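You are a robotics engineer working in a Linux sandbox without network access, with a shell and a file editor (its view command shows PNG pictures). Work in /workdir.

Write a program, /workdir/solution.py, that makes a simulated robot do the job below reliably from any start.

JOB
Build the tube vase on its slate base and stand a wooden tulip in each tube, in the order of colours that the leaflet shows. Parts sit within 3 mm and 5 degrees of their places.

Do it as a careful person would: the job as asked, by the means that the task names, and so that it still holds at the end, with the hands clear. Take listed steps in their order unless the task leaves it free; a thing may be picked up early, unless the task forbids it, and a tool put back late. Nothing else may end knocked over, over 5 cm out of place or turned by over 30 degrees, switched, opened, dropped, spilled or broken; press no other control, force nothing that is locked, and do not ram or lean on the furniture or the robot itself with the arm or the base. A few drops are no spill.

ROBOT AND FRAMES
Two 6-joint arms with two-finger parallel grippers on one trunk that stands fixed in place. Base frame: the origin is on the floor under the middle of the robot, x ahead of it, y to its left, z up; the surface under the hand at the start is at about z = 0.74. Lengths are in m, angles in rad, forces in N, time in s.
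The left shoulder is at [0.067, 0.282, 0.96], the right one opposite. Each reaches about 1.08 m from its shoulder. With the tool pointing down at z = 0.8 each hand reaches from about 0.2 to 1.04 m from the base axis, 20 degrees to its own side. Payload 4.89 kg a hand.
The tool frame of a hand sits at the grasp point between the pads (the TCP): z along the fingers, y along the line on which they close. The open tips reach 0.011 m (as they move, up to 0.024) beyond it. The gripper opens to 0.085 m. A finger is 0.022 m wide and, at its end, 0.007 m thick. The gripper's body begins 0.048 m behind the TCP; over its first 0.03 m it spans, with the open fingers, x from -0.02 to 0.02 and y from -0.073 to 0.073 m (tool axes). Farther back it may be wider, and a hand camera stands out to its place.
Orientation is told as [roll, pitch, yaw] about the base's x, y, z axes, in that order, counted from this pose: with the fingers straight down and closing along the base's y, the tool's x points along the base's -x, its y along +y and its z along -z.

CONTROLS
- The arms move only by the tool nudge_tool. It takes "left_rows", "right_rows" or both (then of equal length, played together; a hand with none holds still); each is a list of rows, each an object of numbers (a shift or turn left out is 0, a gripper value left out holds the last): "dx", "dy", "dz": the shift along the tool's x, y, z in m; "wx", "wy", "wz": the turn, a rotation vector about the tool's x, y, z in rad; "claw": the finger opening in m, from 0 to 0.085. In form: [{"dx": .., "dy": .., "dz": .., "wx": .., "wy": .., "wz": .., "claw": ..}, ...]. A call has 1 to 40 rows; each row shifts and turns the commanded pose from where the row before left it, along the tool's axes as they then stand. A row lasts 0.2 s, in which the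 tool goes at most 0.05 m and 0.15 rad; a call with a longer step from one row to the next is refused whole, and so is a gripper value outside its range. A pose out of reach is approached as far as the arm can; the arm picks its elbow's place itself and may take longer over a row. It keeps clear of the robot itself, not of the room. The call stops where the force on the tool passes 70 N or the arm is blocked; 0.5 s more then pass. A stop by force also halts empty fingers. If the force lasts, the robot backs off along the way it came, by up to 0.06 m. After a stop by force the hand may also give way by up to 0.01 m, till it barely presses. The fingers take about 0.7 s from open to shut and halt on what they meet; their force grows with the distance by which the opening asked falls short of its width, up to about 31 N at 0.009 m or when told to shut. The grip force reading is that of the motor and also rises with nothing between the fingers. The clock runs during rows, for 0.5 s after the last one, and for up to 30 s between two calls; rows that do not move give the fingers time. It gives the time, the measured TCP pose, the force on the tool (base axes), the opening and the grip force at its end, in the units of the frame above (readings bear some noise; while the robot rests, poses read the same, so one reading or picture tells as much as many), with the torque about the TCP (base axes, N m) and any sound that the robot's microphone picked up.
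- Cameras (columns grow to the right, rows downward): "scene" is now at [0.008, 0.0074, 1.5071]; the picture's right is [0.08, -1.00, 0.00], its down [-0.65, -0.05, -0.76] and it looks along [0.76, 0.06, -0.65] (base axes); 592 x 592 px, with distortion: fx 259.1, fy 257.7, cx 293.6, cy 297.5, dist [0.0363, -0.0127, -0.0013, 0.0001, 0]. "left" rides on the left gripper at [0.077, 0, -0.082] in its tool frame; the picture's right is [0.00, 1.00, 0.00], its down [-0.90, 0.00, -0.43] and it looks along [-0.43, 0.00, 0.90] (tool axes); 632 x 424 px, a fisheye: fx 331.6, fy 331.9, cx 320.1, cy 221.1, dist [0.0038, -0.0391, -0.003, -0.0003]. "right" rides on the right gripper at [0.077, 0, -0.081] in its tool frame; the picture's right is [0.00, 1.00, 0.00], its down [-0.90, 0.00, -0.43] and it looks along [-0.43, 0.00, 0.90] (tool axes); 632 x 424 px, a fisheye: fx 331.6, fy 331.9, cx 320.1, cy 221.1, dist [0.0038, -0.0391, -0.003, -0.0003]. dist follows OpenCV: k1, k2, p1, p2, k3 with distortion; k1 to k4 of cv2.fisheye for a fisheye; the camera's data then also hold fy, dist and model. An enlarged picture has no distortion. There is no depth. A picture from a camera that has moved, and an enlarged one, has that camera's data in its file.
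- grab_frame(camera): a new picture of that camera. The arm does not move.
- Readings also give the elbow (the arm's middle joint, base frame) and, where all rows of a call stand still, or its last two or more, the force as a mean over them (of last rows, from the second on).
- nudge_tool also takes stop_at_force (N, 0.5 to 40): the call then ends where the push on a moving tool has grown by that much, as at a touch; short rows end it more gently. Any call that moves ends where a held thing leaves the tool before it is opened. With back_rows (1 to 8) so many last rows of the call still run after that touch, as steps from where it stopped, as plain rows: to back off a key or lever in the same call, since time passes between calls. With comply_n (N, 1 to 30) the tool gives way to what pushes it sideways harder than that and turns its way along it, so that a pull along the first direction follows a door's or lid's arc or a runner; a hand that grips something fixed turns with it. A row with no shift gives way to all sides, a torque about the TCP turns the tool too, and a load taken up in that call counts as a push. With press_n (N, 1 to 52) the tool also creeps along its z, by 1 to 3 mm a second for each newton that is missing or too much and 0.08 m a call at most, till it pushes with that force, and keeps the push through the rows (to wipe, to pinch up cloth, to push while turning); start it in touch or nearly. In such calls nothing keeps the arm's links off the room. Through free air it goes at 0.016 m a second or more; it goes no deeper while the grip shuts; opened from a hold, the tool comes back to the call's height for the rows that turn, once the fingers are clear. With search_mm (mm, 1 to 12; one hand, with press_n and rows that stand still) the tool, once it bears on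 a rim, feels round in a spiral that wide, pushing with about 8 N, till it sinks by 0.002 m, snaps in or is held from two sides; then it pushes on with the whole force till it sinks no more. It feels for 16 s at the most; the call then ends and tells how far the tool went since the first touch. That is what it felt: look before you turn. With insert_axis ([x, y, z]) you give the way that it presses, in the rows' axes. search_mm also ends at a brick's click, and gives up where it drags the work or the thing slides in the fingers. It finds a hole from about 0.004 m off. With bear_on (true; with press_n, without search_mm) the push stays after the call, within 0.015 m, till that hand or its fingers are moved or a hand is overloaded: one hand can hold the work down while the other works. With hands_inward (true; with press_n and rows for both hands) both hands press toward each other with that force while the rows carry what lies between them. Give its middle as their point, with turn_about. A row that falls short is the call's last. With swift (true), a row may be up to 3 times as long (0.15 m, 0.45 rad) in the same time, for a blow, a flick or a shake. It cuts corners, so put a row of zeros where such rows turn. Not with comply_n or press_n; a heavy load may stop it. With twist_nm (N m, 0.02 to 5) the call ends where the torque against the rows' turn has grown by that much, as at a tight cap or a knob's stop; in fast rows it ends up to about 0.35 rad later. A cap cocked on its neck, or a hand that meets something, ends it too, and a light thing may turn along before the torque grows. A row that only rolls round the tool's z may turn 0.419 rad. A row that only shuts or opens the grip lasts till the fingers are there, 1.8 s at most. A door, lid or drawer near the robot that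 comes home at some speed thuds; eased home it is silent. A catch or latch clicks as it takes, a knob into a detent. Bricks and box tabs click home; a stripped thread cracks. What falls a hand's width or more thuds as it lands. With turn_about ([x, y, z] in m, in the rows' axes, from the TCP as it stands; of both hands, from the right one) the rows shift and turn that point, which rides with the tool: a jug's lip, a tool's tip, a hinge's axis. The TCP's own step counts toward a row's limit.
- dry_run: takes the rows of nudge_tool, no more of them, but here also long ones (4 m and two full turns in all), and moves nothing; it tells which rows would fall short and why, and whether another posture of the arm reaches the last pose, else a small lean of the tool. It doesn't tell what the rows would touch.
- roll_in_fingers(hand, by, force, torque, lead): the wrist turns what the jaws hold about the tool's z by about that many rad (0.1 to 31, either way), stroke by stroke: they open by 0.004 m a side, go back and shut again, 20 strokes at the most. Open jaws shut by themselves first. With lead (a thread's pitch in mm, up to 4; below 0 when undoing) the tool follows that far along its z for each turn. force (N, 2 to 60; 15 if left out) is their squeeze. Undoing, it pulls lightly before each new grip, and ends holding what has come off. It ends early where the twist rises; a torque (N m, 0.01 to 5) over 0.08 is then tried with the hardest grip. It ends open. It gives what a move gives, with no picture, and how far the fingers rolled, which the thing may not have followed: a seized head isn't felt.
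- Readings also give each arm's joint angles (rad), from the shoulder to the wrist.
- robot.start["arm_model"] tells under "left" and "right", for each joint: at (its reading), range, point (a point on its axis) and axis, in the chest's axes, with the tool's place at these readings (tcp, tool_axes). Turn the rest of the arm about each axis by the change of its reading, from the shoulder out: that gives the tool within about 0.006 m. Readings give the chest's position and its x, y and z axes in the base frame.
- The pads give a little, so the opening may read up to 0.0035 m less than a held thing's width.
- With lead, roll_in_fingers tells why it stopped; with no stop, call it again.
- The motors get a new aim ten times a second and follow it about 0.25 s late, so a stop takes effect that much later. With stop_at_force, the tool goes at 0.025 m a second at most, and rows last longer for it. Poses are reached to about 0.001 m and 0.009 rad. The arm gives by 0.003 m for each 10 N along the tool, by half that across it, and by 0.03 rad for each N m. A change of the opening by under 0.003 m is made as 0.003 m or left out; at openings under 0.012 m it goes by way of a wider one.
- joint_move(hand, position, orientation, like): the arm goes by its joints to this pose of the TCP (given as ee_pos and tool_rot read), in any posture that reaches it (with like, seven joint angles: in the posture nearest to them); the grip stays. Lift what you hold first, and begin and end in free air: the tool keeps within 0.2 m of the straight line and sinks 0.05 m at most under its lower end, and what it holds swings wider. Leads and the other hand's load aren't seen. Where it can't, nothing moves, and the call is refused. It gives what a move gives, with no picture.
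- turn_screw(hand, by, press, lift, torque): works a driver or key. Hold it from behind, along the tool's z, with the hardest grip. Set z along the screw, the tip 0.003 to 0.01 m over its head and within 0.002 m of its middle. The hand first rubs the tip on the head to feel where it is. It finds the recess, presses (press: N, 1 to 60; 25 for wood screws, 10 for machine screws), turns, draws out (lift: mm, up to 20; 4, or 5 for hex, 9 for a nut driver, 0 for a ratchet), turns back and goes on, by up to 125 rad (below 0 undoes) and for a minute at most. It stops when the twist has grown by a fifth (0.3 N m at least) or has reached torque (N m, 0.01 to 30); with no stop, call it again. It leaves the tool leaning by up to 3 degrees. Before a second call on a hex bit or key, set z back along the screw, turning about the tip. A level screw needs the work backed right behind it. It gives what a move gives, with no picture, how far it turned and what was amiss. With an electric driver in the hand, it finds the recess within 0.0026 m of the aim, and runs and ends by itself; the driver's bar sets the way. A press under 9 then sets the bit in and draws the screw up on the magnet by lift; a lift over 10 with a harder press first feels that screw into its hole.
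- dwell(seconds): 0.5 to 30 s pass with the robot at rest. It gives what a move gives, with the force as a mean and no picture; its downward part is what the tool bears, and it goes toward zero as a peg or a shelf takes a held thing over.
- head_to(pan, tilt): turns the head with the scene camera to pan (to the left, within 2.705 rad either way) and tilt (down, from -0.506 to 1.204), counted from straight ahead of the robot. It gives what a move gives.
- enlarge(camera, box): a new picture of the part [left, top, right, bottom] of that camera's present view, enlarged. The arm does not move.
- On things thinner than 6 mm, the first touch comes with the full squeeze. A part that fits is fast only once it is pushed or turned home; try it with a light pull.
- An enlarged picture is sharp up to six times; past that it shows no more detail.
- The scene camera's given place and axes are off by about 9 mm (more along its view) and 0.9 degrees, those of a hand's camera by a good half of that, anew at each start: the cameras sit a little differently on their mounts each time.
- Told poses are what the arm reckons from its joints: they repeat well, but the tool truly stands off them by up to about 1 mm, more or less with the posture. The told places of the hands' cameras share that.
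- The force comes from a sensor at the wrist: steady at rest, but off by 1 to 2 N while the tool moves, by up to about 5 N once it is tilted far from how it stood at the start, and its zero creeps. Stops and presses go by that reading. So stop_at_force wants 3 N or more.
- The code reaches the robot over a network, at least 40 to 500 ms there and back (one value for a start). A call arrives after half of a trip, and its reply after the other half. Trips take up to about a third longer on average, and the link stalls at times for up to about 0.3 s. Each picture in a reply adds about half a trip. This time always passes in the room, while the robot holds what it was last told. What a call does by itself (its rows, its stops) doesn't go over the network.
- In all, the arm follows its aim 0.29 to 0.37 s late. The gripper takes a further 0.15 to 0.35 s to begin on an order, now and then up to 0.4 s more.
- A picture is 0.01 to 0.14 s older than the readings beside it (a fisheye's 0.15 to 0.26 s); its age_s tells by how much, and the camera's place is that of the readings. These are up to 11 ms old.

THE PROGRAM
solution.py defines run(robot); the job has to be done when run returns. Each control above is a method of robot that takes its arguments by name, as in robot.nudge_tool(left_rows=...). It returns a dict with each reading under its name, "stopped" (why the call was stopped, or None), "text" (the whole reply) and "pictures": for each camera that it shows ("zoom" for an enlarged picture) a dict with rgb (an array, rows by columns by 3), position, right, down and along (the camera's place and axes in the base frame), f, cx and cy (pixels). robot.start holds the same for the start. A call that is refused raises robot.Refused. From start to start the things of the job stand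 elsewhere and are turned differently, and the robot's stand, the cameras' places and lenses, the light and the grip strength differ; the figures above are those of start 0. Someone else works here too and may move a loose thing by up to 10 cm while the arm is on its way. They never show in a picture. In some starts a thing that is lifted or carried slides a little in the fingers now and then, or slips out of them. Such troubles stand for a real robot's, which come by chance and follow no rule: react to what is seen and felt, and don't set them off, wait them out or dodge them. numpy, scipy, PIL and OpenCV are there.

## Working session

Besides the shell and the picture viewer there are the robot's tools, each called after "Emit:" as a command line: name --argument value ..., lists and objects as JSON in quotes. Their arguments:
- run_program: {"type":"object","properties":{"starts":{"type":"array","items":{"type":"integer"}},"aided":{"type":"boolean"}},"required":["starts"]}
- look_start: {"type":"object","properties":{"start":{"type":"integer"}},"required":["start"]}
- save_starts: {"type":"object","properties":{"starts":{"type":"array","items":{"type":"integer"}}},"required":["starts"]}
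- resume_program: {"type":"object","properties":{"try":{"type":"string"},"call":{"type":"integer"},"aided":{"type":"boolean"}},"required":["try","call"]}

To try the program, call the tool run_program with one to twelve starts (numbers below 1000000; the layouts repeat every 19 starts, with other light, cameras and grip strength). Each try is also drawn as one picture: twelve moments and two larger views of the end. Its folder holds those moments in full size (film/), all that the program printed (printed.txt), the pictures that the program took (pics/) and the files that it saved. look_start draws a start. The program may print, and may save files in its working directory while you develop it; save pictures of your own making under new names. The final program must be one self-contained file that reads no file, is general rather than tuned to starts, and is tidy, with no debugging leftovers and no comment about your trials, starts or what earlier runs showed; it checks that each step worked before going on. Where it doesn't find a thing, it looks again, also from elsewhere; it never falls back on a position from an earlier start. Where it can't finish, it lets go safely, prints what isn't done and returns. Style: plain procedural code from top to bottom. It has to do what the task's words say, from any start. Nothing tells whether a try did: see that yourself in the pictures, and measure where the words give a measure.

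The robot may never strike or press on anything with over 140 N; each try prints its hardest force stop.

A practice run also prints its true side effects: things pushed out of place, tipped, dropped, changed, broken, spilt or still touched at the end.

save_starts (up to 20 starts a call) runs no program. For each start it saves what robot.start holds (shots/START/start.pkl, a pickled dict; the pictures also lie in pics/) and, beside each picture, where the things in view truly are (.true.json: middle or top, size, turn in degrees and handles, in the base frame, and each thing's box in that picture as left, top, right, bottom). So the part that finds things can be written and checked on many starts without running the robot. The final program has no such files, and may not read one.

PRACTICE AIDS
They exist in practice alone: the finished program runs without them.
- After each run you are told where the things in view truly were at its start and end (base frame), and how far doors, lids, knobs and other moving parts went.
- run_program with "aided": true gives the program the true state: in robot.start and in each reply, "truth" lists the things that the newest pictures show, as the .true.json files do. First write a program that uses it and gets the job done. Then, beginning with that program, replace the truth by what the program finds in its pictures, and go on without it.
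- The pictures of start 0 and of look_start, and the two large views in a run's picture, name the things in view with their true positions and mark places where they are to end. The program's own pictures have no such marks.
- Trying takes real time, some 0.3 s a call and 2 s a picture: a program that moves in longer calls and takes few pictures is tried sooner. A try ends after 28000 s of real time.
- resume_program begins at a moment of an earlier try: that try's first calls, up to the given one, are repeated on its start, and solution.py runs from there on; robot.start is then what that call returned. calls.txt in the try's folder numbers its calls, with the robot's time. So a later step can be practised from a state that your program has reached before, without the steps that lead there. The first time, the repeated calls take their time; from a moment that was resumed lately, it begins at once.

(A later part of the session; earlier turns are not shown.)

```bash
cd /workdir; cat src/10_head.py src/20_shapes.py src/30_vision.py
```

```text
"""Builds the tube vase on its slate base and stands a tulip in each tube.

Poses are 4 x 4 matrices in the robot's base frame, lengths are in metres. Every part is
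found by matching the edges of its shape to enlarged pictures; every move is checked against
the arm's reach and against the parts found so far.
"""
import itertools

import cv2
import numpy as np
from scipy.optimize import least_squares, linear_sum_assignment
from scipy.spatial.transform import Rotation

HANDS = ("left", "right")
OTHER = {"left": "right", "right": "left"}
SIDE = {"left": 1.0, "right": -1.0}
DOWN = np.diag([-1.0, 1.0, -1.0, 1.0])      # the tool's axes with the fingers straight down

state = {}      # the robot, its last readings, and all that is known of cameras and things


class Trouble(Exception):
    """A step did not work; the text says what was seen or felt."""


# ---------------------------------------------------------------------------------------------
# Frames
# ---------------------------------------------------------------------------------------------

def shift(x=0.0, y=0.0, z=0.0):
    pose = np.eye(4)
    pose[:3, 3] = x, y, z
    return pose


def turn(x=0.0, y=0.0, z=0.0):
    """The turn by the rotation vector (x, y, z)."""
    pose = np.eye(4)
    pose[:3, :3] = cv2.Rodrigues(np.array([x, y, z], float))[0]
    return pose


def step_of(twist):
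    return shift(*twist[:3]) @ turn(*twist[3:])


def twist_of(pose):
    return np.r_[pose[:3, 3], Rotation.from_matrix(pose[:3, :3]).as_rotvec()]


def inverse(pose):
    return np.linalg.inv(pose)


def apply(pose, points):
    return np.asarray(points) @ pose[:3, :3].T + pose[:3, 3]


def unit(vectors):
    return vectors / (np.linalg.norm(vectors, axis=-1, keepdims=True) + 1e-12)


def yaw_of(pose):
    return np.arctan2(pose[1, 0], pose[0, 0])


def apart(first, second):
    return np.linalg.norm(first[:3, 3] - second[:3, 3])


def leaning(heading, lean, spin=0.0):
    """Tool axes that point `lean` off straight down toward `heading`, spun about the fingers."""
    return turn(z=heading) @ turn(y=-lean) @ turn(z=spin - heading) @ DOWN


# ---------------------------------------------------------------------------------------------
# The parts of the kit
#
# "edges" holds points on a part's edges with their directions. "boxes" holds its bulk, each as
# middle, half sizes and the radius by which it is rounded in plan. A round part has a "profile"
# of (radius, z) pairs, because its outline depends on where it is seen from.
# ---------------------------------------------------------------------------------------------

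HOLES = 0.048 * np.arange(2, -3, -1)        # along slate and rails, from left to right
SLOT = 0.134                                # from the middle to each slot
SLATE_HEIGHT, RAIL_HEIGHT, BLOCK_HEIGHT = 0.024, 0.012, 0.032
TENON, LOWER_STEP, UPPER_STEP, UPRIGHT_TOP = 0.013, 0.036, 0.096, 0.114
TUBE_RADIUS, BORE, TUBE_LENGTH, TUBE_FLOOR, SOCKET_DEPTH = 0.012, 0.01, 0.138, 0.003, 0.006
STEM_RADIUS, LEAF_FOOT = 0.004, 0.146
LEAFLET_LEAN, STRIP, DOT_PITCH = 0.5, (0.151, 0.064), 0.014


def line(start, end, spacing=0.003, trim=0.002):
    start, end = np.array(start, float), np.array(end, float)
    length = np.linalg.norm(end - start)
    along = np.linspace(trim, length - trim, max(2, int(length / spacing)))
    direction = np.tile((end - start) / length, (len(along), 1))
    return np.hstack([start + along[:, None] * direction, direction])


def ring(x, y, z, radius, count=24):
    cos, sin = np.cos(np.arange(count) * 2 * np.pi / count), np.sin(np.arange(count) * 2 * np.pi / count)
    return np.c_[x + radius * cos, y + radius * sin, np.full(count, z), -sin, cos, np.zeros(count)]


def oblong(x, y, z, width, length, spacing=0.003, trim=0.002):
    corners = [(x + a * width / 2, y + b * length / 2, z) for a, b in ((-1, -1), (1, -1), (1, 1), (-1, 1))]
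    return np.vstack([line(corners[i - 1], corners[i], spacing, trim) for i in range(4)])


def plate_shape(width, length, height, marks):
    """A flat part, long along y, with its origin in the middle of its underside."""
    rims = [oblong(0, 0, z, width, length, 0.004, 0.004) for z in (0.0, height)]
    return {"edges": np.vstack(rims + marks), "height": height,
            "boxes": np.array([[0, 0, height / 2, width / 2, length / 2, height / 2, 0]])}


def pierced_shape(width, length, height, slot_width):
    holes = [ring(0, y, height, 0.013) for y in HOLES]
    slots = [oblong(0, y, height, slot_width + 0.0015, 0.0135) for y in (-SLOT, SLOT)]
    return plate_shape(width, length, height, holes + slots)


def upright_shape():
    """The stepped board, wide along x, with its origin in the middle of its lowest shoulder."""
    edges, boxes = [], []
    for half, low, high, cut in ((0.019, -TENON, 0.0, 0.003), (0.029, 0.0, LOWER_STEP, 0.0),
                                 (0.019, LOWER_STEP, UPPER_STEP, 0.002), (0.010, UPPER_STEP, UPRIGHT_TOP, 0.003)):
        boxes.append([0, 0, (low + high) / 2, half, 0.006, (high - low) / 2, 0])
        bottom, top = (low + cut, high) if low < 0 else (low, high - cut)
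        for x, y in itertools.product((-half, half), (-0.006, 0.006)):
            edges.append(line((x, y, bottom), (x, y, top), 0.002, 0.001))
    for inner, outer, z in ((0.0, 0.017, -TENON), (0.02, 0.029, 0.0), (0.02, 0.029, LOWER_STEP),
                            (0.011, 0.018, UPPER_STEP), (0.0, 0.0085, UPRIGHT_TOP)):
        half = 0.006 if 0 <= z <= LOWER_STEP else 0.005
        for side in (-1, 1):
            edges.append(line((side * outer, -half, z), (side * outer, half, z), 0.0015, 0.001))
            edges += [line((side * inner, y, z), (side * outer, y, z), 0.0015, 0.001) for y in (-half, half)]
    return {"edges": np.vstack(edges), "boxes": np.array(boxes)}


def on_leaflet(right, up):
    """A place on the printed sheet, in the frame of the leaflet's foot."""
    return np.array([up * np.sin(LEAFLET_LEAN), -right, up * np.cos(LEAFLET_LEAN)])


def leaflet_shape():
    """The sheet's rim, the grid of its eight panels, and the strip that shows the vase from above."""
    ends = [((-0.21, up), (0.21, up)) for up in (0.0, 0.297)] + [((right, 0.0), (right, 0.297)) for right in (-0.21, 0.21)]
    ends += [((-0.2, up), (0.2, up)) for up in (0.139, 0.268)] + [((right, 0.008), (right, 0.268)) for right in (-0.1, 0.0, 0.1)]
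    edges = [line(on_leaflet(*a), on_leaflet(*b), 0.008) for a, b in ends]
    strip = [on_leaflet(STRIP[0] + a * 0.0455, STRIP[1] + b * 0.013) for a, b in ((-1, -1), (1, -1), (1, 1), (-1, 1))]
    edges += [line(strip[i - 1], strip[i], 0.002) for i in range(4)]
    boxes = [[*on_leaflet(0, up) + (0.03, 0, 0), 0.042, 0.21, 0.019, 0] for up in np.arange(0.02, 0.29, 0.037)]
    return {"edges": np.vstack(edges), "boxes": np.array(boxes), "clear": True}


BLOCK_HOLES = [(0.041, y) for y in HOLES]
BLOCK_SLOTS = [(-0.032, 0.06), (-0.032, -0.02)]

SHAPES = {
    "slate": pierced_shape(0.09, 0.312, SLATE_HEIGHT, 0.04),
    "wide rail": pierced_shape(0.056, 0.308, RAIL_HEIGHT, 0.038),
    "narrow rail": pierced_shape(0.042, 0.308, RAIL_HEIGHT, 0.02),
    "block": plate_shape(0.136, 0.24, BLOCK_HEIGHT, [ring(x, y, BLOCK_HEIGHT, 0.013) for x, y in BLOCK_HOLES]),
    "upright": upright_shape(),
    "leaflet": leaflet_shape(),
    "tube": {"edges": np.vstack([ring(0, 0, z, radius, 36) for radius, z in
                                 ((0.0115, 0.001), (BORE, TUBE_FLOOR), (BORE, TUBE_LENGTH), (TUBE_RADIUS, TUBE_LENGTH))]),
             "profile": [((TUBE_RADIUS, 0.003), (TUBE_RADIUS, TUBE_LENGTH), 0.005), ((BORE, 0.005), (BORE, TUBE_LENGTH), 0.012)],
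             "boxes": np.array([[0, 0, TUBE_LENGTH / 2, 0, 0, TUBE_LENGTH / 2, TUBE_RADIUS]]), "clear": True},
    "tulip": {"edges": ring(0, 0, 0.0005, STEM_RADIUS - 0.0005, 16),
              "profile": [((STEM_RADIUS, 0.002), (STEM_RADIUS, LEAF_FOOT), 0.003), ((0.011, 0.205), (0.0155, 0.215), 0.001),
                          ((0.016, 0.217), (0.0145, 0.24), 0.002)],
              "boxes": np.array([[0, 0, 0.1, 0, 0, 0.1, STEM_RADIUS], [0, 0, 0.225, 0, 0, 0.025, 0.016]])},
    "rest": {"boxes": np.array([[0, 0, 0.004, 0.112, 0.127, 0.004, 0], [-0.076, 0, 0.016, 0.005, 0.127, 0.016, 0],
                                [0.098, 0, 0.011, 0.005, 0.127, 0.011, 0]])},
}


# ---------------------------------------------------------------------------------------------
# Pictures
# ---------------------------------------------------------------------------------------------

def told_pose(picture):
    pose = shift(*picture["position"])
    u, _, v = np.linalg.svd(np.array([picture["right"], picture["down"], picture["along"]]).T)
    pose[:3, :3] = u @ v
    return pose


def camera_pose(picture):
    """Where the camera truly was: its told pose, corrected for how it sits on its mount."""
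    return picture["told"] @ state["correction"][picture["camera"]]


def to_pixels(picture, points):
    local = apply(inverse(camera_pose(picture)), points)
    return local[..., :2] / np.maximum(local[..., 2:], 1e-3) * picture["f"] + (picture["cx"], picture["cy"])


def in_view(picture, pixels, border=3):
    return ((pixels > border) & (pixels < np.array(picture["rgb"].shape[1::-1]) - 1 - border)).all(axis=-1)


def sample(image, pixels):
    """The image's values at any array of pixel places; zero outside it."""
    flat = pixels.reshape(-1, 2).astype(np.float32)
    grid = np.pad(flat, ((0, -len(flat) % 1024), (0, 0))).reshape(-1, 1024, 2)
    values = cv2.remap(image, grid, None, cv2.INTER_LINEAR).reshape(-1, *image.shape[2:])
    return values[:len(flat)].reshape(pixels.shape[:-1] + image.shape[2:])


def photograph(camera, points):
    """An enlarged picture that takes in these points."""
    lens = state["lens"][camera]
    pose = told_pose(lens) if camera == "scene" else tool_pose(camera) @ state["mount"][camera]
    local = apply(inverse(pose @ state["correction"][camera]), points)
    radius = np.hypot(local[:, 0], local[:, 1]) + 1e-9
    off_axis = np.arctan2(radius, local[:, 2])
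    spread = np.tan(np.minimum(off_axis, 1.2)) if camera == "scene" else off_axis
    pixels = local[:, :2] * (spread / radius)[:, None] * lens["f"] + (lens["cx"], lens["cy"])
    size = np.array(lens["rgb"].shape[1::-1])
    low = np.clip(pixels.min(axis=0), 0, size - 40)
    high = np.clip(pixels.max(axis=0), low + 40, size)
    picture = state["robot"].enlarge(camera=camera, box=[int(v) for v in (*low, *high)])["pictures"]["zoom"]
    picture.update(camera=camera, told=told_pose(picture), cover=covering_boxes(camera))
    picture["image"] = cv2.GaussianBlur(picture["rgb"].astype(np.float32), (0, 0), 0.7)
    return picture


def around(middle, radius):
    """Six points at this distance round a place."""
    return np.asarray(middle) + radius * np.vstack([np.eye(3), -np.eye(3)])


def corners_of(kind, pose, margin=0.0):
    boxes = SHAPES[kind]["boxes"]
    halves = boxes[:, 3:6] + boxes[:, 6:] * (1, 1, 0) + margin
    signs = np.array(list(itertools.product((-1, 1), repeat=3)))
    return apply(pose, (boxes[:, None, :3] + halves[:, None] * signs).reshape(-1, 3))


def placed_boxes(kind, pose):
    """A thing's bulk as a list of (pose, half sizes, rounding)."""
    return [(pose @ shift(*box[:3]), box[3:6], box[6]) for box in SHAPES[kind]["boxes"]]


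def covering_boxes(camera, hands=HANDS):
    """The grippers and arms as they now stand, for what they hide from this camera."""
    boxes = []
    for hand in hands:
        tool, gap = tool_pose(hand), finger_gap(hand)
        tips = finger_reach(gap)
        for side in (-1, 1):
            boxes.append((tool @ shift(0, side * (gap / 2 + 0.004), tips - 0.019), np.array([0.012, 0.0055, 0.021]), 0))
            boxes.append((tool @ shift(0, side * (gap / 2 + 0.016), tips - 0.05), np.array([0.015, 0.018, 0.016]), 0))
        boxes.append((tool @ shift(z=-0.075), np.array([0.02, 0.045 + gap / 3, 0.026]), 0))
        if hand != camera:
            boxes.append((tool @ shift(z=-0.16), np.array([0.0, 0.0, 0.075]), 0.05))
            boxes.append((tool @ shift(0.07, 0, -0.097), np.array([0.035, 0.018, 0.022]), 0))
            boxes += [(shift(*ball[:3]), np.full(3, 0.048), 0) for ball in arm_balls(hand, tool[None])[0][0]]
    return boxes


def hidden(eye, points, boxes):
    """Which of the points lie behind one of the boxes, seen from the eye."""
    result = np.zeros(len(points), bool)
    for pose, half, rounding in boxes:
        back = inverse(pose)
        half = half + np.array([0.7, 0.7, 0.0]) * rounding - 0.0004
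        start = apply(back, eye)
        rays = apply(back, points) - start + 1e-9
        first, second = (-half - start) / rays, (half - start) / rays
        enter, leave = np.minimum(first, second).max(axis=1), np.maximum(first, second).min(axis=1)
        result |= (enter < leave) & (enter < 1) & (leave > 0)
    return result


def edges_facing(kind, eye):
    """The edge points of a shape that can be seen from an eye in its own frame."""
    shape = SHAPES[kind]
    edges = shape["edges"]
    for (*ends, spacing), side in itertools.product(shape.get("profile", ()), (-1, 1)):
        bearing = np.arctan2(eye[1], eye[0]) + side * np.arccos(min(1.0, ends[0][0] / np.hypot(eye[0], eye[1])))
        flank = [(radius * np.cos(bearing), radius * np.sin(bearing), z) for radius, z in ends]
        edges = np.vstack([edges, line(*flank, spacing, 0.001)])
    if shape.get("clear"):
        return edges
    return edges[~hidden(eye, edges[:, :3], placed_boxes(kind, np.eye(4)))]


def visible_edges(picture, kind, pose, cover=()):
    """Points and directions, in the base frame, of a thing's edges that this picture should show."""
    eye = camera_pose(picture)[:3, 3]
    edges = edges_facing(kind, apply(inverse(pose), eye))
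    points, directions = apply(pose, edges[:, :3]), edges[:, 3:] @ pose[:3, :3].T
    keep = in_view(picture, to_pixels(picture, points)) & ~hidden(eye, points, picture["cover"] + list(cover))
    return points[keep], directions[keep]


# ---------------------------------------------------------------------------------------------
# Matching a shape to pictures
# ---------------------------------------------------------------------------------------------

def edge_field(image, blur):
    """The direction of the edges as (cos, sin) of twice their angle; faint edges count almost as strong ones."""
    lifted = np.sqrt(image + 6.0)
    dx = cv2.Sobel(lifted, cv2.CV_32F, 1, 0) / 8
    dy = cv2.Sobel(lifted, cv2.CV_32F, 0, 1) / 8
    xx, yy, xy = (dx * dx).sum(axis=2), (dy * dy).sum(axis=2), (dx * dy).sum(axis=2)
    strength = xx + yy
    field = np.dstack([yy - xx, -2 * xy]) / (strength + max(0.004, 6 * np.median(strength)))[..., None]
    return cv2.GaussianBlur(field, (0, 0), blur) - cv2.GaussianBlur(field, (0, 0), 2.5 * blur + 2)


def likeness(picture, kind, guess, poses, tolerance, cover=()):
    """For each of many poses near a guess, how well the shape's edges lie on the picture's."""
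    points, directions = visible_edges(picture, kind, guess, cover)
    if len(points) < 20:
        return np.zeros(len(poses))
    pick = slice(None, None, 1 + len(points) // 220)
    points, directions = points[pick].astype(np.float32), directions[pick].astype(np.float32)
    distance = np.median(apply(inverse(camera_pose(picture)), points)[:, 2])
    blur = round(max(0.8, tolerance * picture["f"] / distance) * 2) / 2
    if ("field", blur) not in picture:
        picture["field", blur] = edge_field(picture["image"], blur)
    scores = []
    for batch in np.array_split(poses, 1 + len(poses) // 2000):
        to_camera = (inverse(camera_pose(picture)) @ batch @ inverse(guess)).astype(np.float32)
        axes = to_camera[:, :3, :3].transpose(0, 2, 1)
        local, along = points @ axes + to_camera[:, None, :3, 3], directions @ axes
        flat = local[..., :2] / np.maximum(local[..., 2:], 1e-3)
        x, y = np.moveaxis(along[..., :2] - flat * along[..., 2:], -1, 0)
        field = sample(picture["field", blur], flat * picture["f"] + (picture["cx"], picture["cy"]))
        scores.append(((field[..., 0] * (x * x - y * y) + field[..., 1] * 2 * x * y) / (x * x + y * y + 1e-9)).mean(axis=1))
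    return np.concatenate(scores)


def search(pictures, kind, pose, pivot, ranges, tolerance, cover=()):
    """The best of a grid of poses round `pose`; `ranges` gives the reach along and about the pivot's axes."""
    lever = np.linalg.norm(corners_of(kind, inverse(pivot) @ pose), axis=1).max()
    steps = 1.6 * tolerance * np.array([1, 1, 1, 1 / lever, 1 / lever, 1 / lever])
    axes = [np.arange(-int(r / s), int(r / s) + 1) * s for r, s in zip(ranges, steps)]
    twists = np.stack(np.meshgrid(*axes, indexing="ij"), axis=-1).reshape(-1, 6)
    moves = np.tile(np.eye(4), (len(twists), 1, 1))
    moves[:, :3, 3], moves[:, :3, :3] = twists[:, :3], Rotation.from_rotvec(twists[:, 3:]).as_matrix()
    poses = pivot @ moves @ inverse(pivot) @ pose
    scores = sum(likeness(picture, kind, pose, poses, tolerance, cover) for picture in pictures)
    return poses[np.argmax(scores)]


def edge_offsets(picture, kind, pose, reach, cover):
    """For each visible edge point: the point, the way across the edge, and how far the pictured edge lies that way."""
    points, directions = visible_edges(picture, kind, pose, cover)
    if len(points) < 10:
        return np.zeros((0, 3)), np.zeros((0, 3)), np.zeros(0), np.zeros(0)
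    camera = camera_pose(picture)
    local, along = apply(inverse(camera), points), directions @ camera[:3, :3]
    flat = local[:, :2] / local[:, 2:]
    tangent = unit(along[:, :2] - flat * along[:, 2:])
    normal = tangent[:, ::-1] * (-1, 1)
    pixel_size = local[:, 2] / picture["f"]
    span = max(1.5, reach / np.median(pixel_size))
    across = np.arange(-np.ceil(span) - 1.5, np.ceil(span) + 1.6, 0.5)
    places = (flat * picture["f"] + (picture["cx"], picture["cy"]))[:, None] + across[:, None] * normal[:, None]
    profile = np.sqrt(sum(sample(picture["image"], places + o * tangent[:, None]) for o in (-2, -1, 0, 1, 2)) / 5 + 6)
    slope = np.linalg.norm(profile[:, 2:] - profile[:, :-2], axis=2)
    before, here, after, across = slope[:, :-2], slope[:, 1:-1], slope[:, 2:], across[2:-2]
    merit = here * (here >= before) * (here > after) * np.exp(-0.5 * (across / span) ** 2)
    best = np.arange(len(points)), merit.argmax(axis=1)
    found = across[best[1]] + 0.25 * (before - after)[best] / np.minimum((before - 2 * here + after)[best], -1e-6)
    trust = (merit[best] > 0) * here[best] ** 2 / (here[best] ** 2 + 0.1 ** 2)
    ways = unit(np.c_[normal, -(normal * flat).sum(axis=1)])
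    offsets = np.where(trust > 0, found, 0) * pixel_size * np.hypot(ways[:, 0], ways[:, 1])
    return points, ways @ camera[:3, :3].T, offsets, trust


def refine(pictures, kind, pose, pivot, slack, cover=(), reaches=(0.003, 0.002, 0.0013, 0.001, 0.001)):
    """Fits the pose to the edges; `slack` is how far it may stray along and about the pivot's axes.

    Gives the pose, the share of the edges that it explains, and the fit's information matrix.
    """
    back, total = inverse(pivot), np.zeros(6)
    stiffness = np.diag(1 / np.maximum(slack, 1e-6) ** 2)
    share, information = 0.0, np.zeros((6, 6))
    for reach in reaches:
        parts = [edge_offsets(picture, kind, pose, reach, cover) for picture in pictures]
        points, ways, offsets, trust = (np.concatenate(part) for part in zip(*parts))
        if len(points) < 20:
            return pose, 0.0, information
        ways = ways @ pivot[:3, :3]
        jacobian = np.hstack([ways, np.cross(apply(back, points), ways)])
        change = np.zeros(6)
        for scale in (reach / 2, reach / 3, reach / 3):
            weights = trust / (1 + ((offsets - jacobian @ change) / scale) ** 2) / 0.001 ** 2
            information = jacobian.T @ (jacobian * weights[:, None])
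            change = np.linalg.solve(information + stiffness, jacobian.T @ (weights * offsets) - stiffness @ total)
        total += change
        pose = pivot @ step_of(change) @ back @ pose
        share = np.mean(trust * (np.abs(offsets - jacobian @ change) < 0.0006))
    return pose, share, information


def top_view(picture, middle, height, radius, cell):
    """The level plane at this height, as seen from above, with x along the rows and y along the columns."""
    offsets = np.arange(-int(radius / cell), int(radius / cell) + 1) * cell
    x, y = np.meshgrid(middle[0] + offsets, middle[1] + offsets, indexing="ij")
    points = np.dstack([x, y, np.full_like(x, height)])
    pixels = to_pixels(picture, points)
    fineness = cell * picture["f"] / np.linalg.norm(camera_pose(picture)[:3, 3] - (*middle[:2], height))
    image = cv2.GaussianBlur(picture["image"], (0, 0), max(0.3, 0.35 * fineness))
    return sample(image, pixels), in_view(picture, pixels), points


def scan(picture, kind, middle, radius, skip=()):
    """The likeliest pose of a flat part within `radius` of a place, turned any way, but not on the `skip` boxes."""
    shape, cell = SHAPES[kind], 0.002
    edges = shape["edges"][np.abs(shape["edges"][:, 2] - shape["height"]) < 1e-6]
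    image, inside, points = top_view(picture, middle, state["table"] + shape["height"], radius + 0.17, cell)
    field = edge_field(np.where(inside[..., None], image, np.median(image[inside], axis=0)), 0.9)
    eye = camera_pose(picture)[:3, 3]
    free = ~hidden(eye, 2 * points.reshape(-1, 3) - eye, skip).reshape(inside.shape)
    field *= cv2.erode((inside & free).astype(np.float32), np.ones((5, 5)))[..., None]
    size = (cv2.getOptimalDFTSize(len(field)),) * 2
    spectra = [np.fft.rfft2(field[..., k], size) for k in range(2)]
    near = np.linalg.norm(points[..., :2] - middle[:2], axis=2) < radius
    best = (-1.0, None)
    for yaw in np.radians(np.arange(-90, 270 if kind == "block" else 90, 2)):
        spin = turn(z=yaw)
        cells = tuple(np.round(apply(spin, edges[:, :3])[:, :2] / cell).astype(int).T)
        along = edges[:, 3:] @ spin[:3, :3].T
        total = 0
        for spectrum, values in zip(spectra, (along[:, 1] ** 2 - along[:, 0] ** 2, 2 * along[:, 0] * along[:, 1])):
            pattern = np.zeros(size, np.float32)
            np.add.at(pattern, cells, values / len(edges))
            total = total + spectrum * np.conj(np.fft.rfft2(pattern))
        scores = np.fft.irfft2(total, size)[:len(field), :len(field)] * near
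        at = np.unravel_index(scores.argmax(), scores.shape)
        if scores[at] > best[0]:
            best = (scores[at], shift(*points[at][:2], state["table"]) @ spin)
    return best[1], best[0]
```

```bash
cd /workdir; cat src/40_motion.py src/50_survey.py
```

```text
# ---------------------------------------------------------------------------------------------
# The arms: reach and clearance
# ---------------------------------------------------------------------------------------------

UPPER_ARM, FOREARM, WRIST_OFFSET, WRIST_LINK, TOOL_LENGTH = 0.425, 0.392, 0.1333, 0.1, 0.242
MAX_SPAN = 0.807        # from the shoulder to the forearm's end, with the elbow still a little bent


def tool_pose(hand):
    pose = shift(*state["readings"][hand + "_ee_pos"])
    pose[:3, :3] = Rotation.from_euler("xyz", state["readings"][hand + "_tool_rot"]).as_matrix()
    return pose @ DOWN


def finger_gap(hand):
    return state["readings"][hand + "_finger_gap"]


def finger_reach(gap):
    """How far the tips stand out beyond the tool's point; they swing forward as they close."""
    return np.sqrt(0.0575 ** 2 - (gap / 2 - 0.0057) ** 2) - 0.033


def gripper_balls(gap):
    """The gripper and its camera as balls (x, y, z, radius) in the tool's frame, with some room added."""
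    half, tips = gap / 2, finger_reach(gap)
    balls = [(0, 0, z, 0.048) for z in (-0.105, -0.14, -0.175, -0.21)] + [(0.083, 0, -0.093, 0.033), (0.055, 0, -0.11, 0.024)]
    for x, y in itertools.product((-1, 1), repeat=2):
        balls += [(x * 0.007, y * (half + 0.004), tips - z, 0.0048) for z in (0.004, 0.012, 0.02, 0.028, 0.035)]
        balls += [(x * 0.005, y * (half + 0.011), tips - 0.04, 0.014), (x * 0.005, y * (half + 0.021), tips - 0.054, 0.015),
                  (x * 0.008, y * (half / 2 + 0.008), -0.06, 0.016), (x * 0.005, y * (0.05 + half / 4), -0.066, 0.019),
                  (x * 0.005, y * (0.046 + half / 4), -0.088, 0.021)]
    return np.array(balls)


def part_balls(kind):
    """A part's bulk as balls in its own frame."""
    balls = []
    for *middle, a, b, c, rounding in SHAPES[kind]["boxes"]:
        half = np.array([a + rounding, b + rounding, c])
        radius = half.min()
        axes = [np.linspace(radius - h, h - radius, 1 + int(np.ceil((h - radius) / 0.011 - 1e-6))) for h in half]
        balls += [(*(np.array(middle) + at), radius + 0.001) for at in itertools.product(*axes)]
    return np.array(balls)


def arm_balls(hand, poses):
    """For each tool pose, the arm as balls, and the strain of that posture: 0 is easy, 1 is at a limit."""
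    shoulder, fingers = state["shoulder"][hand], poses[:, :3, 2]
    wrist = poses[:, :3, 3] - TOOL_LENGTH * fingers
    x, y, _ = (wrist - shoulder).T
    pan = np.arctan2(y, x) + SIDE[hand] * np.arcsin(np.minimum(1, WRIST_OFFSET / np.hypot(x, y)))
    across = np.c_[-np.sin(pan), np.cos(pan), np.zeros(len(pan))]
    link = unit(np.cross(fingers, across))
    bend = wrist - WRIST_LINK * link
    end = bend + SIDE[hand] * WRIST_OFFSET * across
    span = np.linalg.norm(end - shoulder, axis=1, keepdims=True)
    toward = (end - shoulder) / span
    part = np.minimum((span ** 2 + UPPER_ARM ** 2 - FOREARM ** 2) / (2 * span), UPPER_ARM)
    elbow = shoulder + part * toward + np.sqrt(UPPER_ARM ** 2 - part ** 2) * np.cross(toward, across)
    roll = np.arccos(np.clip(-(poses[:, :3, 0] * link).sum(axis=1), -1, 1))
    strain = np.max([(span[:, 0] - 0.76) / (MAX_SPAN - 0.76), (0.36 - span[:, 0]) / 0.08, (roll - 2.0) / 0.7,
                     (np.abs((fingers * across).sum(axis=1)) - 0.7) / 0.2, (-link[:, 2] - 0.6) / 0.25, np.zeros(len(pan))], axis=0)
    centres = [wrist, wrist - 0.015 * fingers, (wrist + bend) / 2, bend - 0.015 * link, (bend + end) / 2, end + SIDE[hand] * 0.008 * across]
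    centres += [end + k * (elbow - end) for k in (0.15, 0.3, 0.45, 0.6, 0.8, 1.0)]
    return np.concatenate([np.stack(centres, axis=1), np.full((len(pan), len(centres), 1), 0.062)], axis=2), strain


def obstacles(ignore=(), arm=None, later=()):
    """The room, the things on the table and perhaps an arm (as it is, and with its tool at `later` poses), as boxes."""
    table = state["table"] + (0.0 if state["surveyed"] else 0.16)
    boxes = [(shift(1.1, -0.5, table - 0.2), np.array([0.65, 1.5, 0.2]), 0),
             (shift(0.5, state["left bound"] + 0.2, 1.0), np.array([1.5, 0.2, 1.0]), 0), *state["backdrop"]]
    for name, thing in state["things"].items():
        if name not in ignore and thing["pose"] is not None:
            sway = 0.005 if thing["kind"] == "tulip" and name in state["places"] else 0.0
            boxes += [(pose, half, rounding + sway * rounding / 0.016) for pose, half, rounding in placed_boxes(thing["kind"], thing["pose"])]
    for tool in [tool_pose(arm), *later] if arm else ():
        boxes += [(tool @ shift(0.015, 0, -0.1), np.array([0.115, 0.1, 0.15]), 0)]
        boxes += [(shift(*ball[:3]), np.array([0, 0, 0.08]), 0.085) for ball in arm_balls(arm, tool[None])[0][0]]
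    return [np.array(column) for column in zip(*boxes)]


def gaps_to(centres, radii, boxes):
    """The gaps between balls and boxes, with the boxes along the first axis."""
    poses, halves, roundings = boxes
    outside = np.maximum(np.abs((centres.reshape(-1, 3) - poses[:, None, :3, 3]) @ poses[:, :3, :3]) - halves[:, None], 0)
    level = np.maximum(np.hypot(outside[..., 0], outside[..., 1]) - roundings[:, None], 0)
    return np.hypot(level, outside[..., 2]).reshape(len(poses), *centres.shape[:-1]) - radii


def crowding(hand, poses, balls, boxes, room=0.015):
    """A cost for passing through these tool poses: infinite if one is out of reach or touches something."""
    poses = np.asarray(poses)
    arm, strain = arm_balls(hand, poses)
    if strain.max() > 1:
        return np.inf
    carried = balls[:, :3] @ poses[:, :3, :3].transpose(0, 2, 1) + poses[:, None, :3, 3]
    cost = strain.max() ** 2
    for centres, radii, space in ((carried, balls[:, 3], room), (arm[..., :3], arm[0, :, 3], 0.03)):
        middles = centres.mean(axis=1)
        spread = (np.linalg.norm(centres - middles[:, None], axis=2) + radii).max()
        near = gaps_to(middles, spread, boxes).min(axis=1) < space
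        gaps = gaps_to(centres, radii, [column[near] for column in boxes]).min(axis=2)
        if (gaps < 0).any():
            return np.inf
        tight = np.maximum(0, 1 - gaps / space) ** 2
        cost += (tight.max(axis=1) + tight.mean(axis=1)).sum() / 2
    return cost


# ---------------------------------------------------------------------------------------------
# The arms: moves
# ---------------------------------------------------------------------------------------------

def lean_and_spin(pose):
    fingers = pose[:3, 2]
    lean = unit(np.array([fingers[1], -fingers[0], 0.0])) * np.arccos(np.clip(-fingers[2], -1, 1))
    return lean, yaw_of(turn(*-lean) @ pose @ DOWN)


def between(start, goal, shares):
    """Poses along the straight way; the spin never goes round by the back, where the wrist has its stop."""
    shares = np.asarray(shares, float)[:, None]
    (lean_0, spin_0), (lean_1, spin_1) = lean_and_spin(start), lean_and_spin(goal)
    leans = Rotation.from_rotvec(lean_0 + shares * (lean_1 - lean_0))
    spins = Rotation.from_rotvec((spin_0 + shares * (spin_1 - spin_0)) * np.array([0, 0, 1]))
    poses = np.tile(np.eye(4), (len(shares), 1, 1))
    poses[:, :3, :3] = (leans * spins).as_matrix() @ DOWN[:3, :3]
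    poses[:, :3, 3] = start[:3, 3] + shares * (goal[:3, 3] - start[:3, 3])
    return poses


def angle_between(start, goal):
    (lean_0, spin_0), (lean_1, spin_1) = lean_and_spin(start), lean_and_spin(goal)
    lean, spin = np.linalg.norm(lean_1 - lean_0), abs(spin_1 - spin_0)
    return np.sqrt(lean ** 2 + spin ** 2 + 1.5 * lean * spin)


def way_through(stops, spacing=0.015):
    """Closely spaced poses on the way through these stops."""
    counts = [2 + int(max(apart(a, b), 0.15 * angle_between(a, b)) / spacing) for a, b in zip(stops, stops[1:])]
    return np.concatenate([between(a, b, np.linspace(0, 1, n)) for a, b, n in zip(stops, stops[1:], counts)])


def play(hand, poses, rest=1, gap=None, **options):
    """Sends the tool through these poses, a row for each. Gives True if no stop ended the move."""
    rows = []
    for before, after in zip([state["aim"][hand], *poses], poses):
        rows.append(dict(zip(("dx", "dy", "dz", "wx", "wy", "wz"), map(float, twist_of(inverse(before) @ after)))))
    rows += [{"dx": 0.0} for _ in range(rest)]
    if gap is not None:
        rows[0]["claw"] = float(gap)
    for first in range(0, len(rows), 40):
        state["readings"] = state["robot"].nudge_tool(**{hand + "_rows": rows[first:first + 40]}, **options)
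        if state["readings"]["stopped"]:
            state["aim"][hand] = tool_pose(hand)
            return False
    if len(poses):
        state["aim"][hand] = poses[-1]
    return True


def miss_of(hand, goal):
    miss = twist_of(inverse(goal) @ tool_pose(hand))
    return np.linalg.norm(miss[:3]), np.linalg.norm(miss[3:])


def move(hand, stops, gap=None, pace=1.0):
    """Moves through free air by straight lines, easing in and out of each stop."""
    poses = []
    for start, goal in zip([state["aim"][hand], *stops], stops):
        count = 1 + int(1.6 * max(apart(start, goal) / 0.048, angle_between(start, goal) / 0.14) / pace)
        times = np.arange(1, count + 1) / count
        poses += list(between(start, goal, times - 0.6 * np.sin(2 * np.pi * times) / (2 * np.pi)))
    if not play(hand, poses, gap=gap):
        raise Trouble(f"the {hand} hand was stopped: {state['readings']['stopped']}")
    distance, angle = miss_of(hand, stops[-1])
    if distance > 0.003 or angle > 0.02:
        state["aim"][hand] = tool_pose(hand)
        log('astray', distance, angle)
    if distance > 0.015 or angle > 0.08:
        raise Trouble(f"the {hand} hand fell short of where it was sent")


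def settle(hand, goal):
    """Moves a short way, and works off what the readings show to be left."""
    for attempt in range(4):
        move(hand, [goal], pace=0.6)
        distance, angle = miss_of(hand, goal)
        if distance < 0.0004 and angle < 0.003:
            return
        if attempt < 3:
            state["aim"][hand] = tool_pose(hand)


def feel(hand, poses, force):
    """Creeps through these poses. Gives True if it got to the last without being pushed back by this force."""
    return play(hand, poses, rest=0, stop_at_force=force)


def set_fingers(hand, gap):
    play(hand, [], rest=3, gap=gap)


def carried_balls(hand, gap=None):
    """The gripper's balls together with those of what it holds, which may have slid down in the fingers."""
    balls = gripper_balls(max(finger_gap(hand), gap or 0.0))
    if state["held"][hand]:
        name, hold = state["held"][hand]
        load = part_balls(state["things"][name]["kind"])
        balls = np.vstack([balls, *(np.c_[apply(hold @ shift(z=slide), load[:, :3]), load[:, 3]] for slide in (0.0, -0.02))])
    return balls


def route(hand, goal, gap=None):
    """The stops of the best free way to the goal: straight, or up, over and down. None if there is none."""
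    start, balls, boxes = state["aim"][hand], carried_balls(hand, gap), obstacles(arm=OTHER[hand])
    ways = [[goal]]
    top = max(start[2, 3], goal[2, 3])
    for rise, pull_start, pull_goal in itertools.product((0.0, 0.04, 0.09, 0.15, 0.21), (0.0, 0.06, 0.14), (0.0, 0.06, 0.14)):
        vias = []
        for pose, pull in ((start, pull_start), (goal, pull_goal)):
            inward = pull * unit(state["shoulder"][hand][:2] - pose[:2, 3])
            vias.append(shift(*inward, top + rise - pose[2, 3]) @ pose)
        ways.append([via for via, end in zip(vias, (start, goal)) if apart(via, end) > 0.001] + [goal])
    best, least = None, np.inf
    lengths = [sum(apart(a, b) + 0.03 for a, b in zip([start, *way], way)) for way in ways]
    for index in np.argsort(lengths):
        if 2 * lengths[index] >= least:
            break
        poses = way_through([start, *ways[index]], 0.02)
        away = np.linalg.norm(poses[:, :3, 3] - start[:3, 3], axis=1) > 0.012
        away[-1] = True
        cost = 2 * lengths[index] + crowding(hand, poses[away], balls, boxes, room=0.03)
        if cost < least:
            best, least = ways[index], cost
    return best


def travel(hand, goal, gap=None):
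    stops = route(hand, goal, gap)
    if stops is None:
        raise Trouble(f"the {hand} hand has no free way to {np.round(goal[:3, 3], 3)}")
    move(hand, stops, gap, 0.8 if state["held"][hand] else 1.0)


def lookout(hand):
    """The pose in which a hand overlooks the table and hides none of it from the scene camera."""
    place, heading, lean = {"left": ((0.38, -0.13, 0.5), -0.3, 0.3), "right": ((0.36, -0.08, 0.36), 0.7, 0.55)}[hand]
    return shift(*np.add((*state["shoulder"][hand][:2], state["table"]), place)) @ leaning(heading, lean, heading)


def park(hand):
    """Takes the hand back to its lookout, after the other hand if that is in the way."""
    if apart(lookout(hand), state["aim"][hand]) > 0.01:
        for mover in (hand,) if route(hand, lookout(hand), 0.085) else (OTHER[hand], hand):
            travel(mover, lookout(mover), None if state["held"][mover] else 0.085)


def looking(hand, target, distance, axes, aside=0.0):
    """The tool's pose, with these axes, in which the hand's camera sees a place from this far, ahead or aside."""
    seen = state["mount"][hand][:3, 3] + distance * unit(np.array([-0.2, aside, 1.0]))
    return shift(*target - axes[:3, :3] @ seen) @ axes


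def view(hand, target, distance, heading=0.0, lean=0.0, spin=0.0):
    """Brings the hand's camera to look at a place, leaning further outward where the reach asks for it."""
    outward = unit(np.asarray(target[:2]) - state["shoulder"][hand][:2])
    for extra, farther in itertools.product((0.0, 0.15, 0.3, 0.45, 0.6, 0.8), (0.0, 0.05)):
        x, y = lean * np.array([np.cos(heading), np.sin(heading)]) + extra * outward
        pose = looking(hand, target, distance + farther, leaning(np.arctan2(y, x), np.hypot(x, y), spin))
        if crowding(hand, [pose], gripper_balls(0.085), obstacles(arm=OTHER[hand])) < 0.9:
            stops = route(hand, pose, 0.085)
            if stops is not None:
                move(hand, stops, 0.085)
                return True
    return False


# ---------------------------------------------------------------------------------------------
# Finding the flat parts and calibrating the cameras on them
# ---------------------------------------------------------------------------------------------

FLAT = ("wide rail", "narrow rail", "slate", "block")
ON_TABLE = np.array([0.02, 0.02, 0.0003, 0.001, 0.001, 0.1])


def pose_of(name):
    return state["things"][name]["pose"]


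def note(name, kind, pose):
    state["things"][name] = {"kind": kind, "pose": pose}


def boxes_of(names):
    return [box for name in names if pose_of(name) is not None
            for box in placed_boxes(state["things"][name]["kind"], pose_of(name))]


def all_but(*names):
    """The boxes of all other things that one cannot see through."""
    return boxes_of(name for name, thing in state["things"].items()
                    if name not in names and not SHAPES[thing["kind"]].get("clear") and thing["kind"] != "rest")


def begin(robot):
    start = robot.start
    state.clear()
    state.update({"robot": robot, "readings": start, "table": 0.74, "things": {}, "surveyed": False,
                  "held": {hand: None for hand in HANDS}, "backdrop": [], "places": {}, "last seen": {}, "lens": dict(start["pictures"]),
                  "correction": {camera: np.eye(4) for camera in ("scene", *HANDS)}})
    state["aim"] = {hand: tool_pose(hand) for hand in HANDS}
    state["mount"] = {hand: inverse(tool_pose(hand)) @ told_pose(start["pictures"][hand]) for hand in HANDS}
    state["shoulder"] = {hand: np.add(start["chest position"], start["arm_model"][hand]["point"][0]) for hand in HANDS}
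    arm = arm_balls("left", tool_pose("left")[None])[0][0]
    state["left bound"] = max(state["shoulder"]["left"][1] + 0.13, (arm[:, 1] + arm[:, 3]).max() + 0.01)


def turn_head(pan, tilt):
    state["robot"].head_to(pan=pan, tilt=tilt)
    state["lens"]["scene"] = state["robot"].grab_frame(camera="scene")["pictures"]["scene"]


def find_flat(picture, kind, middle, radius):
    """The pose of a flat part in this picture, or None."""
    others = boxes_of(name for name in FLAT if name != kind and name in state["things"])
    pose, score = scan(picture, kind, middle, radius, others)
    share = refine([picture], kind, pose, pose, np.array([0.01, 0.01, 0.02, 0.01, 0.01, 0.1]), others)[1]
    return pose if score > 0.22 and share > 0.35 else None


def find_flat_parts():
    """A first, rough look for the slate, the rails and the block."""
    middle = np.array([0.75, -0.05, state["table"]])
    for attempt, (aside, width) in enumerate(((0.0, 0.45), (-0.15, 0.4), (0.15, 0.4), (-0.1, 0.0), (0.1, 0.0))):
        place = middle + (0, aside, 0)
        if width:
            picture = photograph("scene", around(place, width) * (1, 1, 0) + (0, 0, place[2]))
        elif view("right", place, 0.45, lean=0.3):
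            picture = photograph("right", around(place, 0.35))
        for kind in FLAT:
            if kind not in state["things"]:
                pose = find_flat(picture, kind, place, 0.42)
                if pose is not None:
                    note(kind, kind, pose)
        if all(kind in state["things"] for kind in FLAT):
            return
    raise Trouble("not found: " + ", ".join(kind for kind in FLAT if kind not in state["things"]))


def sightings_in(picture, rough):
    """The flat parts as this one picture shows them: name, pose before the camera, and weights for its error."""
    found = []
    for name in FLAT:
        pose, cover = pose_of(name), all_but(name)
        if in_view(picture, to_pixels(picture, corners_of(name, pose))).mean() < 0.7:
            continue
        if rough:
            toward = unit(camera_pose(picture)[:3, 3] - pose[:3, 3])
            trials = [shift(*step * toward) @ pose for step in np.arange(-0.018, 0.02, 0.006)]
            trials = [search([picture], name, trial, trial, (0.027, 0.027, 0, 0, 0, 0.05), 0.002, cover) for trial in trials]
            pose = trials[np.argmax(likeness(picture, name, pose, np.array(trials), 0.002, cover))]
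        slack = np.array([0.02, 0.02, 0.02, 0.01, 0.02, 0.1] if rough else [0.003, 0.003, 0.003, 0.002, 0.004, 0.01])
        pose, share, information = refine([picture], name, pose, pose, slack, cover)
        if share > 0.4:
            error = inverse(information + np.eye(6)) + np.diag([0.0004] * 3 + [0.0015] * 3) ** 2
            found.append((picture, name, inverse(camera_pose(picture)) @ pose, np.linalg.cholesky(inverse(error)).T))
    return found


def calibrate(sightings):
    """Solves for how each camera sits on its mount, for the table's height and for the flat parts' poses."""
    cameras = list(state["correction"])

    def unpack(values):
        corrections = {camera: step_of(values[6 * i:6 * i + 6]) for i, camera in enumerate(cameras)}
        poses = {name: shift(x, y, values[18]) @ turn(z=yaw) for name, (x, y, yaw) in zip(FLAT, values[19:].reshape(-1, 3))}
        return corrections, poses

    def misfits(values):
        corrections, poses = unpack(values)
        errors = [weights @ twist_of(inverse(picture["told"] @ corrections[picture["camera"]] @ seen) @ poses[name])
                  for picture, name, seen, weights in sightings]
        usual = np.r_[[0.015] * 3, [0.025] * 3, ([0.008] * 3 + [0.015] * 3) * 2]
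        return np.r_[np.ravel(errors), values[:18] / usual, (values[18] - 0.74) / 0.002]

    values = np.concatenate([twist_of(state["correction"][camera]) for camera in cameras] + [[state["table"]]]
                            + [[*pose_of(name)[:2, 3], yaw_of(pose_of(name))] for name in FLAT])
    for loss in ("soft_l1", "cauchy"):
        values = least_squares(misfits, values, loss=loss, f_scale=2.0, x_scale=0.001).x
    state["correction"], poses = unpack(values)
    state["table"] = values[18]
    for name in FLAT:
        note(name, name, poses[name])
    return np.abs(misfits(values)[:6 * len(sightings)]).reshape(-1, 6).max(axis=1) < 6


def calibration_views(hand):
    """Pictures of the rails and the slate with the wrist turned and leant in different ways."""
    pictures, inward = [], -SIDE[hand] * np.pi / 2
    for distance, heading, lean, spin in ((0.34, 0.0, 0.1, 0.0), (0.3, 0.0, 0.0, inward), (0.36, inward, 0.5, inward),
                                          (0.36, inward, 0.45, -inward), (0.3, 0.0, 0.0, -inward), (0.38, 0.0, 0.6, 0.0)):
        middle = np.mean([pose_of(name)[:3, 3] for name in ("slate", "narrow rail")], axis=0)
        if view(hand, middle, distance, heading, lean, spin):
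            near = [name for name in FLAT[:3] if np.linalg.norm(pose_of(name)[:3, 3] - middle) < 0.2]
            pictures.append(photograph(hand, np.vstack([corners_of(name, pose_of(name), 0.015) for name in near])))
    return pictures
```

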